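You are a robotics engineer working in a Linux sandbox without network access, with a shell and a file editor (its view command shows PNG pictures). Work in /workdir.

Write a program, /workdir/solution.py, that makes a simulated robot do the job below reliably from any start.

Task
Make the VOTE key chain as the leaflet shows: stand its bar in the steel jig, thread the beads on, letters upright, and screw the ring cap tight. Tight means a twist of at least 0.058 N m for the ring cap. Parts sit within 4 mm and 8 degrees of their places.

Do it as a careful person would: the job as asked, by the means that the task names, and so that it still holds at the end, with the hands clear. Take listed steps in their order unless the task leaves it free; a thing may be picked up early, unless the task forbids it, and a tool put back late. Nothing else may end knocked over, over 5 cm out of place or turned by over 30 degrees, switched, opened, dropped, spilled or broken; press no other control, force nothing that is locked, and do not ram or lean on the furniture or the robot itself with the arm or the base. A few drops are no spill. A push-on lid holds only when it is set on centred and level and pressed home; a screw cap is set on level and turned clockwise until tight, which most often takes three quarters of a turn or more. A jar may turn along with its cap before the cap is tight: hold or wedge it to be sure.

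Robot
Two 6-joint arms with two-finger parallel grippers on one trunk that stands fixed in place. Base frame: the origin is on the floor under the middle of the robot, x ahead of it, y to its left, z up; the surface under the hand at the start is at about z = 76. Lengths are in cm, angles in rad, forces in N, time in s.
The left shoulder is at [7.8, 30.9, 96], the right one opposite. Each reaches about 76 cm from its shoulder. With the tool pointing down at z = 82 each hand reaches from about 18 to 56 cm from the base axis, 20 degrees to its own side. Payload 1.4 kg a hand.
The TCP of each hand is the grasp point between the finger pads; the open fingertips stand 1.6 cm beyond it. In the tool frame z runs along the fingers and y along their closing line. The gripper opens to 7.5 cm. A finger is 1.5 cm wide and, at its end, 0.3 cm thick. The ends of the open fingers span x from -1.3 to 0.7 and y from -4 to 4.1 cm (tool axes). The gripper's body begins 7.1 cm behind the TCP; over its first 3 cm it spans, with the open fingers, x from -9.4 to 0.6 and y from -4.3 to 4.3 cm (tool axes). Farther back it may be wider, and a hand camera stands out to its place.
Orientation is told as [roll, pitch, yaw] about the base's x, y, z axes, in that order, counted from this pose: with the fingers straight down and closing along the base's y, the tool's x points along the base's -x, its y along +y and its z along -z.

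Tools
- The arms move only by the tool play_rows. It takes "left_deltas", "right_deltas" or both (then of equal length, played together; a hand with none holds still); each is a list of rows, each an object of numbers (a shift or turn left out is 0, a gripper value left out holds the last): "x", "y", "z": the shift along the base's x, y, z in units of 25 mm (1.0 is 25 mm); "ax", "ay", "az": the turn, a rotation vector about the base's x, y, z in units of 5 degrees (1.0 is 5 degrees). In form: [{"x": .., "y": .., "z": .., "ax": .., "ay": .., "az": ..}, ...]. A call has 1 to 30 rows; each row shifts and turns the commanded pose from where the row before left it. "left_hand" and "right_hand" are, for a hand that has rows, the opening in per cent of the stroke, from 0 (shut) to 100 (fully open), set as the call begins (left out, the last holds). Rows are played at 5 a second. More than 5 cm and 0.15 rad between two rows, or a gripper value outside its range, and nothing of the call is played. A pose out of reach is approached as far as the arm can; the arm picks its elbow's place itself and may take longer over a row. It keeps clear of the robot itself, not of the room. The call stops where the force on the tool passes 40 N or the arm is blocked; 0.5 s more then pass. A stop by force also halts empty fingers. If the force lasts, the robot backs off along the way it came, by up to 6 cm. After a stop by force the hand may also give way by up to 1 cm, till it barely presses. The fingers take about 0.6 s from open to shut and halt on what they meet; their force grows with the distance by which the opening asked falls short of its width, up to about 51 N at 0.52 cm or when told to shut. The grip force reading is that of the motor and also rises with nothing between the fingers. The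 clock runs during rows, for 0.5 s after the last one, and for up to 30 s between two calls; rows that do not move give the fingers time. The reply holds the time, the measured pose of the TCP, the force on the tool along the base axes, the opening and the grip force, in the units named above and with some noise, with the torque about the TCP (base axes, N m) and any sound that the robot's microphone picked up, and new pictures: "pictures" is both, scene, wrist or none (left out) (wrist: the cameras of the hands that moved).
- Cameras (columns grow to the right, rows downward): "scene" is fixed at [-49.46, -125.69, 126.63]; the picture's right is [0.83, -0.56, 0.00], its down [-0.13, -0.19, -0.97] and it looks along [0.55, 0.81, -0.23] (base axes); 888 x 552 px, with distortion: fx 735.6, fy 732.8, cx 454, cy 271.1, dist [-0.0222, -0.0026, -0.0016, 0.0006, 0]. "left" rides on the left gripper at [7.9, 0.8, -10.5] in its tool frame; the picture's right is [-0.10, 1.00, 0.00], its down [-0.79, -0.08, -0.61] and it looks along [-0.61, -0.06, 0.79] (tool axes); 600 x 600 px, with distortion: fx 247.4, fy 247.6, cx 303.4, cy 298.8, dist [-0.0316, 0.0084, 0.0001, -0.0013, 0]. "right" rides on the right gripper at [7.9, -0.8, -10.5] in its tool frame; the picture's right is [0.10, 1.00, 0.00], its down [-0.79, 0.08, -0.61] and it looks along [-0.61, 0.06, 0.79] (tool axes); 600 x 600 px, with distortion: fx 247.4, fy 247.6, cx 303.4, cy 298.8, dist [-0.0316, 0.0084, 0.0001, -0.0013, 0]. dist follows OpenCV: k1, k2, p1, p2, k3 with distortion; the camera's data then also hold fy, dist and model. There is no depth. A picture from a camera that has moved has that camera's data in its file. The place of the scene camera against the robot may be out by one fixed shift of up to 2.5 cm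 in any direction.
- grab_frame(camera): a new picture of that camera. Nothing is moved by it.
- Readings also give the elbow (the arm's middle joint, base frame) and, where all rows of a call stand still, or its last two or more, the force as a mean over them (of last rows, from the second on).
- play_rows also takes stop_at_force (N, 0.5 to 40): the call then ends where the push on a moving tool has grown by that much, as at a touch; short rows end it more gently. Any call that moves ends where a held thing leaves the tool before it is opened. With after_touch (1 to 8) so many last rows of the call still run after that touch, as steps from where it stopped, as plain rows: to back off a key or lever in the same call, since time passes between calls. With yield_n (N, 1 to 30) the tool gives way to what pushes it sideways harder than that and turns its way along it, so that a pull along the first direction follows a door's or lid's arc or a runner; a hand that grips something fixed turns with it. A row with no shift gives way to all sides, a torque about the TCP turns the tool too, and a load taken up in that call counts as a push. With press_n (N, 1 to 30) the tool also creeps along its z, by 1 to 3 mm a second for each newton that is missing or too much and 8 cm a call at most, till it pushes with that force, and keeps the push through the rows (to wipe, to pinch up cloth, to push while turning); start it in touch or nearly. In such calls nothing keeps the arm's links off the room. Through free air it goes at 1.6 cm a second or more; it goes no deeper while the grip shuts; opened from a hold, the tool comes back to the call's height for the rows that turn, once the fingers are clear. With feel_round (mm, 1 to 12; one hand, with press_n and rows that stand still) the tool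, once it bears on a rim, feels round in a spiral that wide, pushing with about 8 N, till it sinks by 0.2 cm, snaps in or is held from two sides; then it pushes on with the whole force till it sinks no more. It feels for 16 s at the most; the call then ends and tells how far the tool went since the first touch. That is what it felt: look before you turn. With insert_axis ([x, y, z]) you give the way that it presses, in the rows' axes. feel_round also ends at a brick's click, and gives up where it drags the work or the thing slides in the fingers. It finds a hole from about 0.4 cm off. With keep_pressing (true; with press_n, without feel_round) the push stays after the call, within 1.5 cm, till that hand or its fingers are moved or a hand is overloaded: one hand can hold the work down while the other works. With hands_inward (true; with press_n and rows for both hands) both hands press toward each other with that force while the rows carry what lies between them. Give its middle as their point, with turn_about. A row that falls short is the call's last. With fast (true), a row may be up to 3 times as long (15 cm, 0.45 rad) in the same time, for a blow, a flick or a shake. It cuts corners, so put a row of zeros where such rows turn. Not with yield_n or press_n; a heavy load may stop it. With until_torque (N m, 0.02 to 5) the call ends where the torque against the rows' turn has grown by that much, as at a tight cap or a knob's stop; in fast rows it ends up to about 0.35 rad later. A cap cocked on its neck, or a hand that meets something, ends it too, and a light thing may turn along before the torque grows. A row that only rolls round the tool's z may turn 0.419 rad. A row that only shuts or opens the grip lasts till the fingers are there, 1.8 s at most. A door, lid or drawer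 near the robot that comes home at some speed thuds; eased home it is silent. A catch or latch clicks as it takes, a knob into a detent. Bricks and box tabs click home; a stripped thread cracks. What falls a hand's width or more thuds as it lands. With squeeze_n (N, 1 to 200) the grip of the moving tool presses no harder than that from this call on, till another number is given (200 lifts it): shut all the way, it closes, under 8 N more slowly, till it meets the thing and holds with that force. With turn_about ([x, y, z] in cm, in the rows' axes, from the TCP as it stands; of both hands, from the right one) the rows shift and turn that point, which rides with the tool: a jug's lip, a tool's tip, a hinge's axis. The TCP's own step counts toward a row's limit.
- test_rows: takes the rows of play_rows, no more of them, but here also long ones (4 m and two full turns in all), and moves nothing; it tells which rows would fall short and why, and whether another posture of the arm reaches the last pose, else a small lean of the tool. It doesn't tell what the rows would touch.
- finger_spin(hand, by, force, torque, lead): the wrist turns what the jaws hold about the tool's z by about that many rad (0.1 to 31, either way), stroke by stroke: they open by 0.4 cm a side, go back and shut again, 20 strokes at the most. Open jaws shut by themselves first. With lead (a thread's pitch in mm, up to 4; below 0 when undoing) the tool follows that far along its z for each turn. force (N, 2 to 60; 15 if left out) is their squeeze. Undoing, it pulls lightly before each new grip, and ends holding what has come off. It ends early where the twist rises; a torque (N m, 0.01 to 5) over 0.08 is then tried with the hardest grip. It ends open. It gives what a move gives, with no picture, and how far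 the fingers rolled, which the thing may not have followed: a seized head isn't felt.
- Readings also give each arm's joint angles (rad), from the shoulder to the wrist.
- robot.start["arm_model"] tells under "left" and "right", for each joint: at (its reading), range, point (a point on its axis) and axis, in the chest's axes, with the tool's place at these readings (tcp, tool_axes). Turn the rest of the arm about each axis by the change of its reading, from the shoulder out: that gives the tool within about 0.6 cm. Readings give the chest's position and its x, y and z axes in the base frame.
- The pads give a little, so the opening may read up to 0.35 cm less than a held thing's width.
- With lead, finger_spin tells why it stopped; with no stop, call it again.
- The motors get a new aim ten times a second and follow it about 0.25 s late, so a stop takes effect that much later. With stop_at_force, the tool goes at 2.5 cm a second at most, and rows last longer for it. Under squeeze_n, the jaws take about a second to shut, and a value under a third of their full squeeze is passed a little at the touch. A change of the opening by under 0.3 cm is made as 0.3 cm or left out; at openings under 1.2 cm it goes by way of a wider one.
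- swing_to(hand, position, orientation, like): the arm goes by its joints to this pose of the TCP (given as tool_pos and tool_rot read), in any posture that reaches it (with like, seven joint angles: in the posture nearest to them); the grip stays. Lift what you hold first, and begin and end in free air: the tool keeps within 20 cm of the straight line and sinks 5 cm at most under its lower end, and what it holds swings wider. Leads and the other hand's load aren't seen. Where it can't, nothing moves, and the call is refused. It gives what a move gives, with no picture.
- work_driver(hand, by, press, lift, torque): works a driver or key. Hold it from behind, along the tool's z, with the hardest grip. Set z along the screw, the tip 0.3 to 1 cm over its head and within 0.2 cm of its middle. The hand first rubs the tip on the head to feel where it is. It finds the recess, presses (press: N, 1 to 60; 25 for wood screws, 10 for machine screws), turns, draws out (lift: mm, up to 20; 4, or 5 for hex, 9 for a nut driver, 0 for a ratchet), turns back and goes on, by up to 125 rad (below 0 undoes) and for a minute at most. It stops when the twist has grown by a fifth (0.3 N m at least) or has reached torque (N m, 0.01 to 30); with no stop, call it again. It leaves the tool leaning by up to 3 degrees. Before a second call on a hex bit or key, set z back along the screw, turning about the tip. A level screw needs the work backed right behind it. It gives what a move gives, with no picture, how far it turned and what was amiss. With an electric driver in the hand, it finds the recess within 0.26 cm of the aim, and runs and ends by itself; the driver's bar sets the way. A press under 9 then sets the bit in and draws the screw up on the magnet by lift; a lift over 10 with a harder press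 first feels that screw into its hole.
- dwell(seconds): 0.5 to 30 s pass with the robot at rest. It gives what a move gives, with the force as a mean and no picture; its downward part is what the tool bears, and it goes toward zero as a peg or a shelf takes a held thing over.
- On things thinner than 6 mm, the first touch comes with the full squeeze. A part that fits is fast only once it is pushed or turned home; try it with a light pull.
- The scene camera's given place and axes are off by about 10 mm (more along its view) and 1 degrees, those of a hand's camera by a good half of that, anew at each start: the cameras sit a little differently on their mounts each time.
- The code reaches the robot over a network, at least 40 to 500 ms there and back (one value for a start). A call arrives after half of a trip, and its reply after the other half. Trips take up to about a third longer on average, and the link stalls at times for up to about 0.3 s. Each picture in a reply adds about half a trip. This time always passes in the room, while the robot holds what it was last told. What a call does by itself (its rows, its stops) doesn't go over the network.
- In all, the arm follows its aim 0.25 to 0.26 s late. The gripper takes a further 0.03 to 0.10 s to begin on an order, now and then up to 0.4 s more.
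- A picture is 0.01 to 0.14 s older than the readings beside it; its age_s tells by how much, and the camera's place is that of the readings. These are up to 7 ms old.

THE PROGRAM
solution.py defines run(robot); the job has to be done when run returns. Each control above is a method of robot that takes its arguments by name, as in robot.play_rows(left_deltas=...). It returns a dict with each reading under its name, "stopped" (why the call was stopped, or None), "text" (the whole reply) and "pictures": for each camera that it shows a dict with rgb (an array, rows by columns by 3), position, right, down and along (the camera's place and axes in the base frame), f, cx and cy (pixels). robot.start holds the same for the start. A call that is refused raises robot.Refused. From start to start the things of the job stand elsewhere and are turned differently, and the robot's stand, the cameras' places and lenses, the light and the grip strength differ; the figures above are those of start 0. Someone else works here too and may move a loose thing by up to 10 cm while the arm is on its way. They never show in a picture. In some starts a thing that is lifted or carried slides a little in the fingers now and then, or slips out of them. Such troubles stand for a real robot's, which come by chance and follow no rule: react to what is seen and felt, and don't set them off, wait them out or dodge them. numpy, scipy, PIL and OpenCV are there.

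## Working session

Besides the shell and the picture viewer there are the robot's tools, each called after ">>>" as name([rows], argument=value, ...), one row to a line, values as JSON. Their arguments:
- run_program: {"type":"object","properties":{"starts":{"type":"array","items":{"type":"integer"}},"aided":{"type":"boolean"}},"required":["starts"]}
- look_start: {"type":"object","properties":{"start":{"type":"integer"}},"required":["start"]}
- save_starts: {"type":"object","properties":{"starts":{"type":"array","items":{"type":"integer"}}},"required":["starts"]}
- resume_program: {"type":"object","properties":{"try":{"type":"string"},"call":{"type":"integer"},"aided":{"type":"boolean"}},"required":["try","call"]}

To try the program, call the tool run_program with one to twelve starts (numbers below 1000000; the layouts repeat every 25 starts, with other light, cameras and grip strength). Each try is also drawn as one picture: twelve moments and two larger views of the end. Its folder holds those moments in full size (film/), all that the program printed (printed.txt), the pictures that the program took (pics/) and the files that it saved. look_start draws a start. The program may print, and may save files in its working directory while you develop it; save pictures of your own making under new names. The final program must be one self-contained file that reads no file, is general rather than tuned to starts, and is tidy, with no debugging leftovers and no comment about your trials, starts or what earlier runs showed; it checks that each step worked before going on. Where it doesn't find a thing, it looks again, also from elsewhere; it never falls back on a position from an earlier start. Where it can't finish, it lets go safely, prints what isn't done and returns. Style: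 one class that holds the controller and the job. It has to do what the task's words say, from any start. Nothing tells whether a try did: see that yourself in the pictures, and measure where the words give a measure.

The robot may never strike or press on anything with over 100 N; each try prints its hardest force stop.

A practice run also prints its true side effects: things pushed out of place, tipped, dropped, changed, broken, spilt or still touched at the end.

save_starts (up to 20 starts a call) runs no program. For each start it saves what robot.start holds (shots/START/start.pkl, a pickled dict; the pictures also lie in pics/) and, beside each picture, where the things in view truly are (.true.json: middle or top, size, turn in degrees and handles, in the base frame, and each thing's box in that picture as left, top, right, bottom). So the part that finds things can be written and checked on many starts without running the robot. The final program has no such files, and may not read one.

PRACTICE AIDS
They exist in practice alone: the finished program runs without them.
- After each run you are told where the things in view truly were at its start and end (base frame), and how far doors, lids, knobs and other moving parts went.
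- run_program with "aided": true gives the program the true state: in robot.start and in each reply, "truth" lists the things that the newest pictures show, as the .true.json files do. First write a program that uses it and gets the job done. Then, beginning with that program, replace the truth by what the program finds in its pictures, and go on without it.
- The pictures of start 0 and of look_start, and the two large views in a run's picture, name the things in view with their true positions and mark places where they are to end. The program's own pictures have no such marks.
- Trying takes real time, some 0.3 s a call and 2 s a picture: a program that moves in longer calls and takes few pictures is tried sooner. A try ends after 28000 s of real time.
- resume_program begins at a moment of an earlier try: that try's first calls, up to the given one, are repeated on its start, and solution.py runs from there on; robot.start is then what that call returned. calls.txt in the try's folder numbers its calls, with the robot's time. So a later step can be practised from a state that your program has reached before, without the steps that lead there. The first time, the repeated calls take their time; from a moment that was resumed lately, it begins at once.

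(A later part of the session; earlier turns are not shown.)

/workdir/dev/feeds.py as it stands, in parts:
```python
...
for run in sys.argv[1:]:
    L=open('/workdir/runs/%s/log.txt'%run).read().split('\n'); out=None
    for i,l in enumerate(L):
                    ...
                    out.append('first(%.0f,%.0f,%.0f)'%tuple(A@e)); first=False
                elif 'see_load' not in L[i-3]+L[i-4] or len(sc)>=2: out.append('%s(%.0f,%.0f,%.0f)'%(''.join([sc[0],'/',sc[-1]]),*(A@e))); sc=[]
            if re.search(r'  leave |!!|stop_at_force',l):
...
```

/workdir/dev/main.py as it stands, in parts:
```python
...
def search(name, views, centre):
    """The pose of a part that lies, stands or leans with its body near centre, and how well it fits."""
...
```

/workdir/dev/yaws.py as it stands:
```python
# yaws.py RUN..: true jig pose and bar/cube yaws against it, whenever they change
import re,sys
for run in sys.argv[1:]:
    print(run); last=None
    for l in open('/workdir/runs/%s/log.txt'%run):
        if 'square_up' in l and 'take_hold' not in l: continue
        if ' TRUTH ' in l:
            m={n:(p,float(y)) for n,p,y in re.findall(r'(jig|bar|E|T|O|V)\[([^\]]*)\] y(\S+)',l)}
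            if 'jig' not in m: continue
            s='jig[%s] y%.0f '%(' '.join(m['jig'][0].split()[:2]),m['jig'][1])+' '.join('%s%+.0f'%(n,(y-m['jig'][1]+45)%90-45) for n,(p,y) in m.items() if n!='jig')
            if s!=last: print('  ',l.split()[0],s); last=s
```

View /workdir/tmp/a.jpg

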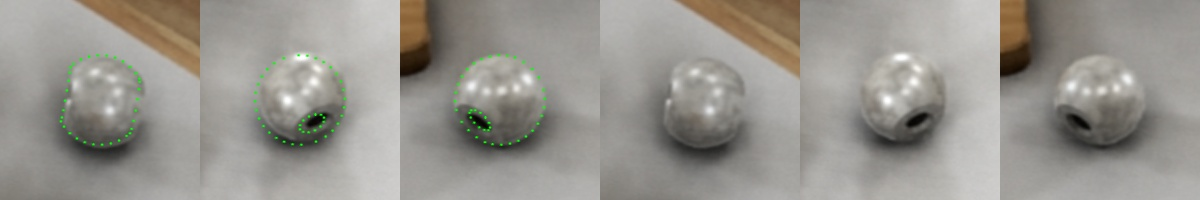

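```bash
cd /workdir; cat > dev/scores.py <<'E'
# scores.py RUN..: track scores and shifts by caller and model
import sys,re,collections,numpy as np
R=collections.defaultdict(list)
for run in sys.argv[1:]:
    ctx=''; n=0
    for l in open('/workdir/runs/%s/log.txt'%run):
        m=re.search(r'  (confirm \D*[0-9.]*|see_load|pushes_aside|sight_load)',l)
        if m and '=' not in l[:40]: ctx=m.group(1); ctx=('confirm'+ctx.split()[-1][:4].replace('righ','0.5').replace('left','0.5')) if ctx[0]=='c' else ctx; n=0
        m=re.search(r'fit ov(\d+) (\w+)\S*.* ([rl]) s=(\S+) turn (\S+) shift \[([^\]]*)\]',l)
        if m:
            k=ctx if n==0 or ctx!='see_load' else ['','ownmark','sidemark','sideload'][min(n,3)]; n+=1
            R[k,m.group(2)[:-6]].append((float(m.group(4)),np.linalg.norm(list(map(float,m.group(6).split()))),run[:3]+run[9:]+':'+m.group(1)))
for k,r in sorted(R.items()):
    s=np.array([x[0] for x in r]); d=np.array([x[1] for x in r])
    print(*k,'n%d med%.2f shift%.1f/%.1f'%(len(r),np.median(s),np.median(d),d.max()),' '.join('%.2f(%.0f)%s'%x for x in sorted(r)[:3]))
E
python3 dev/scores.py 029_start3 029_start6 029_start8 029_start21; python3 dev/yaws.py 029_start3 029_start6 029_start8 029_start21 | awk '/start/{print p; print} {p=$0} END{print p}'; ./py dev/feeds.py 029_start3 029_start6 029_start8 029_start21 2>&1 | grep -v " [ETOV] r \| bar r" | cut -c1-170;  grep -h "= pushes_aside" runs/029*/log.txt | awk '{print $NF}' | sort | uniq -c; grep -h "pushes_aside" runs/029*/log.txt | wc -l
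```

```text
confirm0.25 bar n4 med0.61 shift0.2/0.6 0.54(0)02921:3 0.61(1)0296:3 0.62(0)0293:3
confirm0.25 cap n52 med0.50 shift0.8/1.6 0.32(1)0293:129 0.40(1)0296:119 0.42(1)0293:126
confirm0.25 cube n29 med0.55 shift0.5/1.9 0.02(1)0293:48 0.05(1)0293:47 0.23(1)0296:33
confirm0.25 round n16 med0.51 shift0.4/1.6 0.33(1)0293:105 0.44(0)02921:20 0.44(1)02921:21
confirm0.5 bar n4 med0.59 shift0.5/0.8 0.56(0)0296:2 0.57(1)02921:2 0.62(0)0293:2
confirm0.5 cap n36 med0.51 shift0.6/1.4 0.36(0)02921:152 0.40(0)0293:125 0.40(0)0296:124
confirm0.5 cube n22 med0.59 shift0.6/1.8 0.46(0)0298:37 0.46(0)0293:75 0.49(0)0296:32
confirm0.5 round n9 med0.57 shift0.4/0.9 0.50(0)0298:135 0.53(0)0296:18 0.54(0)0298:23
confirm0.70 bar n4 med0.48 shift1.0/1.4 0.48(1)02921:1 0.48(1)0296:1 0.48(1)0298:1
confirm0.70 cap n39 med0.50 shift1.1/2.9 0.27(0)02921:160 0.29(1)02921:159 0.29(1)0296:122
confirm0.70 cube n23 med0.59 shift1.2/7.0 0.24(7)0298:116 0.41(1)0298:36 0.45(1)0293:74
confirm0.70 round n10 med0.61 shift1.1/2.9 0.15(2)0298:21 0.52(3)0298:134 0.53(1)0296:98
ownmark jig n13 med0.49 shift0.4/2.4 0.38(0)02921:14 0.39(2)02921:6 0.42(0)02921:10
ownmark stack n85 med0.57 shift0.7/3.6 0.29(1)02921:157 0.31(1)0296:144 0.32(1)0296:140
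pushes_aside stack n16 med0.68 shift3.3/13.5 0.34(1)0298:146 0.40(0)0298:147 0.41(1)02921:140
see_load bar n17 med0.36 shift0.5/1.7 0.24(0)0296:13 0.25(0)0296:9 0.28(0)0296:5
see_load cap n23 med0.41 shift0.8/2.8 0.05(1)0298:155 0.10(3)0298:154 0.25(0)0293:131
see_load cube n80 med0.52 shift0.5/2.4 0.28(1)02921:106 0.32(1)0296:34 0.32(1)0298:120
see_load round n32 med0.48 shift0.6/1.9 0.26(1)0296:21 0.27(1)0296:25 0.34(1)0293:107
sideload bar n13 med0.54 shift0.5/0.8 0.53(0)0296:12 0.53(0)0293:12 0.53(1)0293:8
sideload cap n10 med0.42 shift0.6/1.7 0.36(1)0296:134 0.38(0)0296:150 0.38(1)0296:146
sideload cube n52 med0.40 shift1.3/4.9 -0.01(0)0296:49 -0.01(1)0296:53 0.03(1)0298:60
sideload round n22 med0.31 shift1.4/5.3 0.03(1)02921:34 0.06(1)02921:38 0.09(3)02921:54
sidemark jig n13 med0.57 shift0.2/1.7 0.50(0)0293:11 0.50(0)0293:15 0.50(1)0293:7
sidemark stack n84 med0.62 shift0.7/8.9 0.36(2)0298:128 0.38(0)0296:141 0.38(2)0296:129

029_start3
   924 jig[45.4 -5.5] y37 bar-2 E+1 T+5 O+1 V+1
029_start6
   553 jig[38.9 -29.1] y-101 bar-1 E+2 T+1 O+2 V+1
029_start8
   603 jig[45.4 -7.4] y2 bar+0 E+5 T+2 O-3 V+2
029_start21
   301 jig[52.5 -25.] y-90 bar+0 E+5 T+5 O+9 V+4
0293 first round r dip11 elbow2.0 obs131/16/24 first(1,0,0) .51/.41(1,1,2) .48/.40(-0,1,0) 
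0293 last round r dip-12 elbow2.4 obs132/16/24 first(-1,4,1) .66/.32(-0,2,1) .64/.44(-1,1,1) 
0293 cap l dip-25 elbow2.2 obs119/29/19 first(3,3,0) .42/.43(2,5,-1) .42/.43(2,3,-1) .41/.49(1,2,-0) .44/.44(0,0,0) 
0296 first round r dip13 elbow2.0 obs133/15/25 first(-1,2,-0) .26/.13(-2,2,-1) .27/.21(0,1,-2) 
0296 last round r dip34 elbow1.8 obs121/14/24 first(1,1,0) .49/.40(0,2,-2) .47/.20(-1,2,-1) .48/.29(-0,2,0) 
0296 cap l dip-33 elbow1.6 obs122/30/19 first(2,-2,-0) .41/.46(4,-2,1) .44/.36(2,-0,0) .42/.39(-1,2,-2) .42/.42(-0,1,0) .41/.38(2,2,-2) .46/.38(1,-0,-2) 
0298 first round r dip2 elbow2.2 obs131/16/24 first(0,-4,-1) .52/.44(-0,0,0) .58/.38(-0,1,1) 
0298 last round r dip9 elbow2.0 obs132/15/24 first(-0,-2,0) .62/.33(-0,-0,1) .60/.30(1,0,1) 
02921 first round r dip12 elbow1.9 obs118/3/24 first(-3,0,0) .34/.55(1,1,2) .38/.41(3,2,1) .37/.03(2,3,2) .40/.06(2,3,3) .39/.10(2,1,3) .43/.21(2,2,5) .41/.24(1,3,5) .41/
02921 last round r dip27 elbow1.5 obs118/15/32 first(0,-1,2) .46/.98(1,0,1) 
02921 cap l dip-36 elbow1.2 first(3,-0,-2) FAIL
      8 False
16
```

```bash
cd /workdir; wc -l dev/p*.py; ls runs | tail -8
```

```text
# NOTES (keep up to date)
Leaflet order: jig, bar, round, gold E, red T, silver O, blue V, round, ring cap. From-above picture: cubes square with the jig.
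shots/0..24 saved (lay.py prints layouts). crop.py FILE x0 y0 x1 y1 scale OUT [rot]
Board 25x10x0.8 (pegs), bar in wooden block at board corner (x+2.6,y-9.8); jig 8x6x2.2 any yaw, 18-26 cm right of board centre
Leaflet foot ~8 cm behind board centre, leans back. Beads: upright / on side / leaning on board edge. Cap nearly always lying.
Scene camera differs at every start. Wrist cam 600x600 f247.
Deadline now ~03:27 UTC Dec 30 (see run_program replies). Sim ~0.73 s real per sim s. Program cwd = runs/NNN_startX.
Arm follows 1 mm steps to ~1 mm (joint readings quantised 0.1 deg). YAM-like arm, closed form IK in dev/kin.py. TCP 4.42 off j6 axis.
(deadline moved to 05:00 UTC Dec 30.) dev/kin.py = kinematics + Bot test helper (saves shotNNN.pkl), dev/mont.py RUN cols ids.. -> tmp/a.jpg
Reported wrist-cam poses are ~0.5-1 cm / 2-4 deg off. Truth 'box' is not usable for PnP. Wrist pics: gripper fills lower half (view rotated 180).
Leaflet leans back; beads/cap can be close to it -> pitch tool forward (fingers' straight side faces camera, tool +x).
   303 dev/p1.py
   377 dev/p2.py
   189 dev/p2b.py
   194 dev/p3.py
   281 dev/p4.py
   157 dev/p5.py
   192 dev/p6.py
   271 dev/p7.py
  1964 total
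028_start1
028_start19
028_start2
028_start20
029_start21
029_start3
029_start6
029_start8
```

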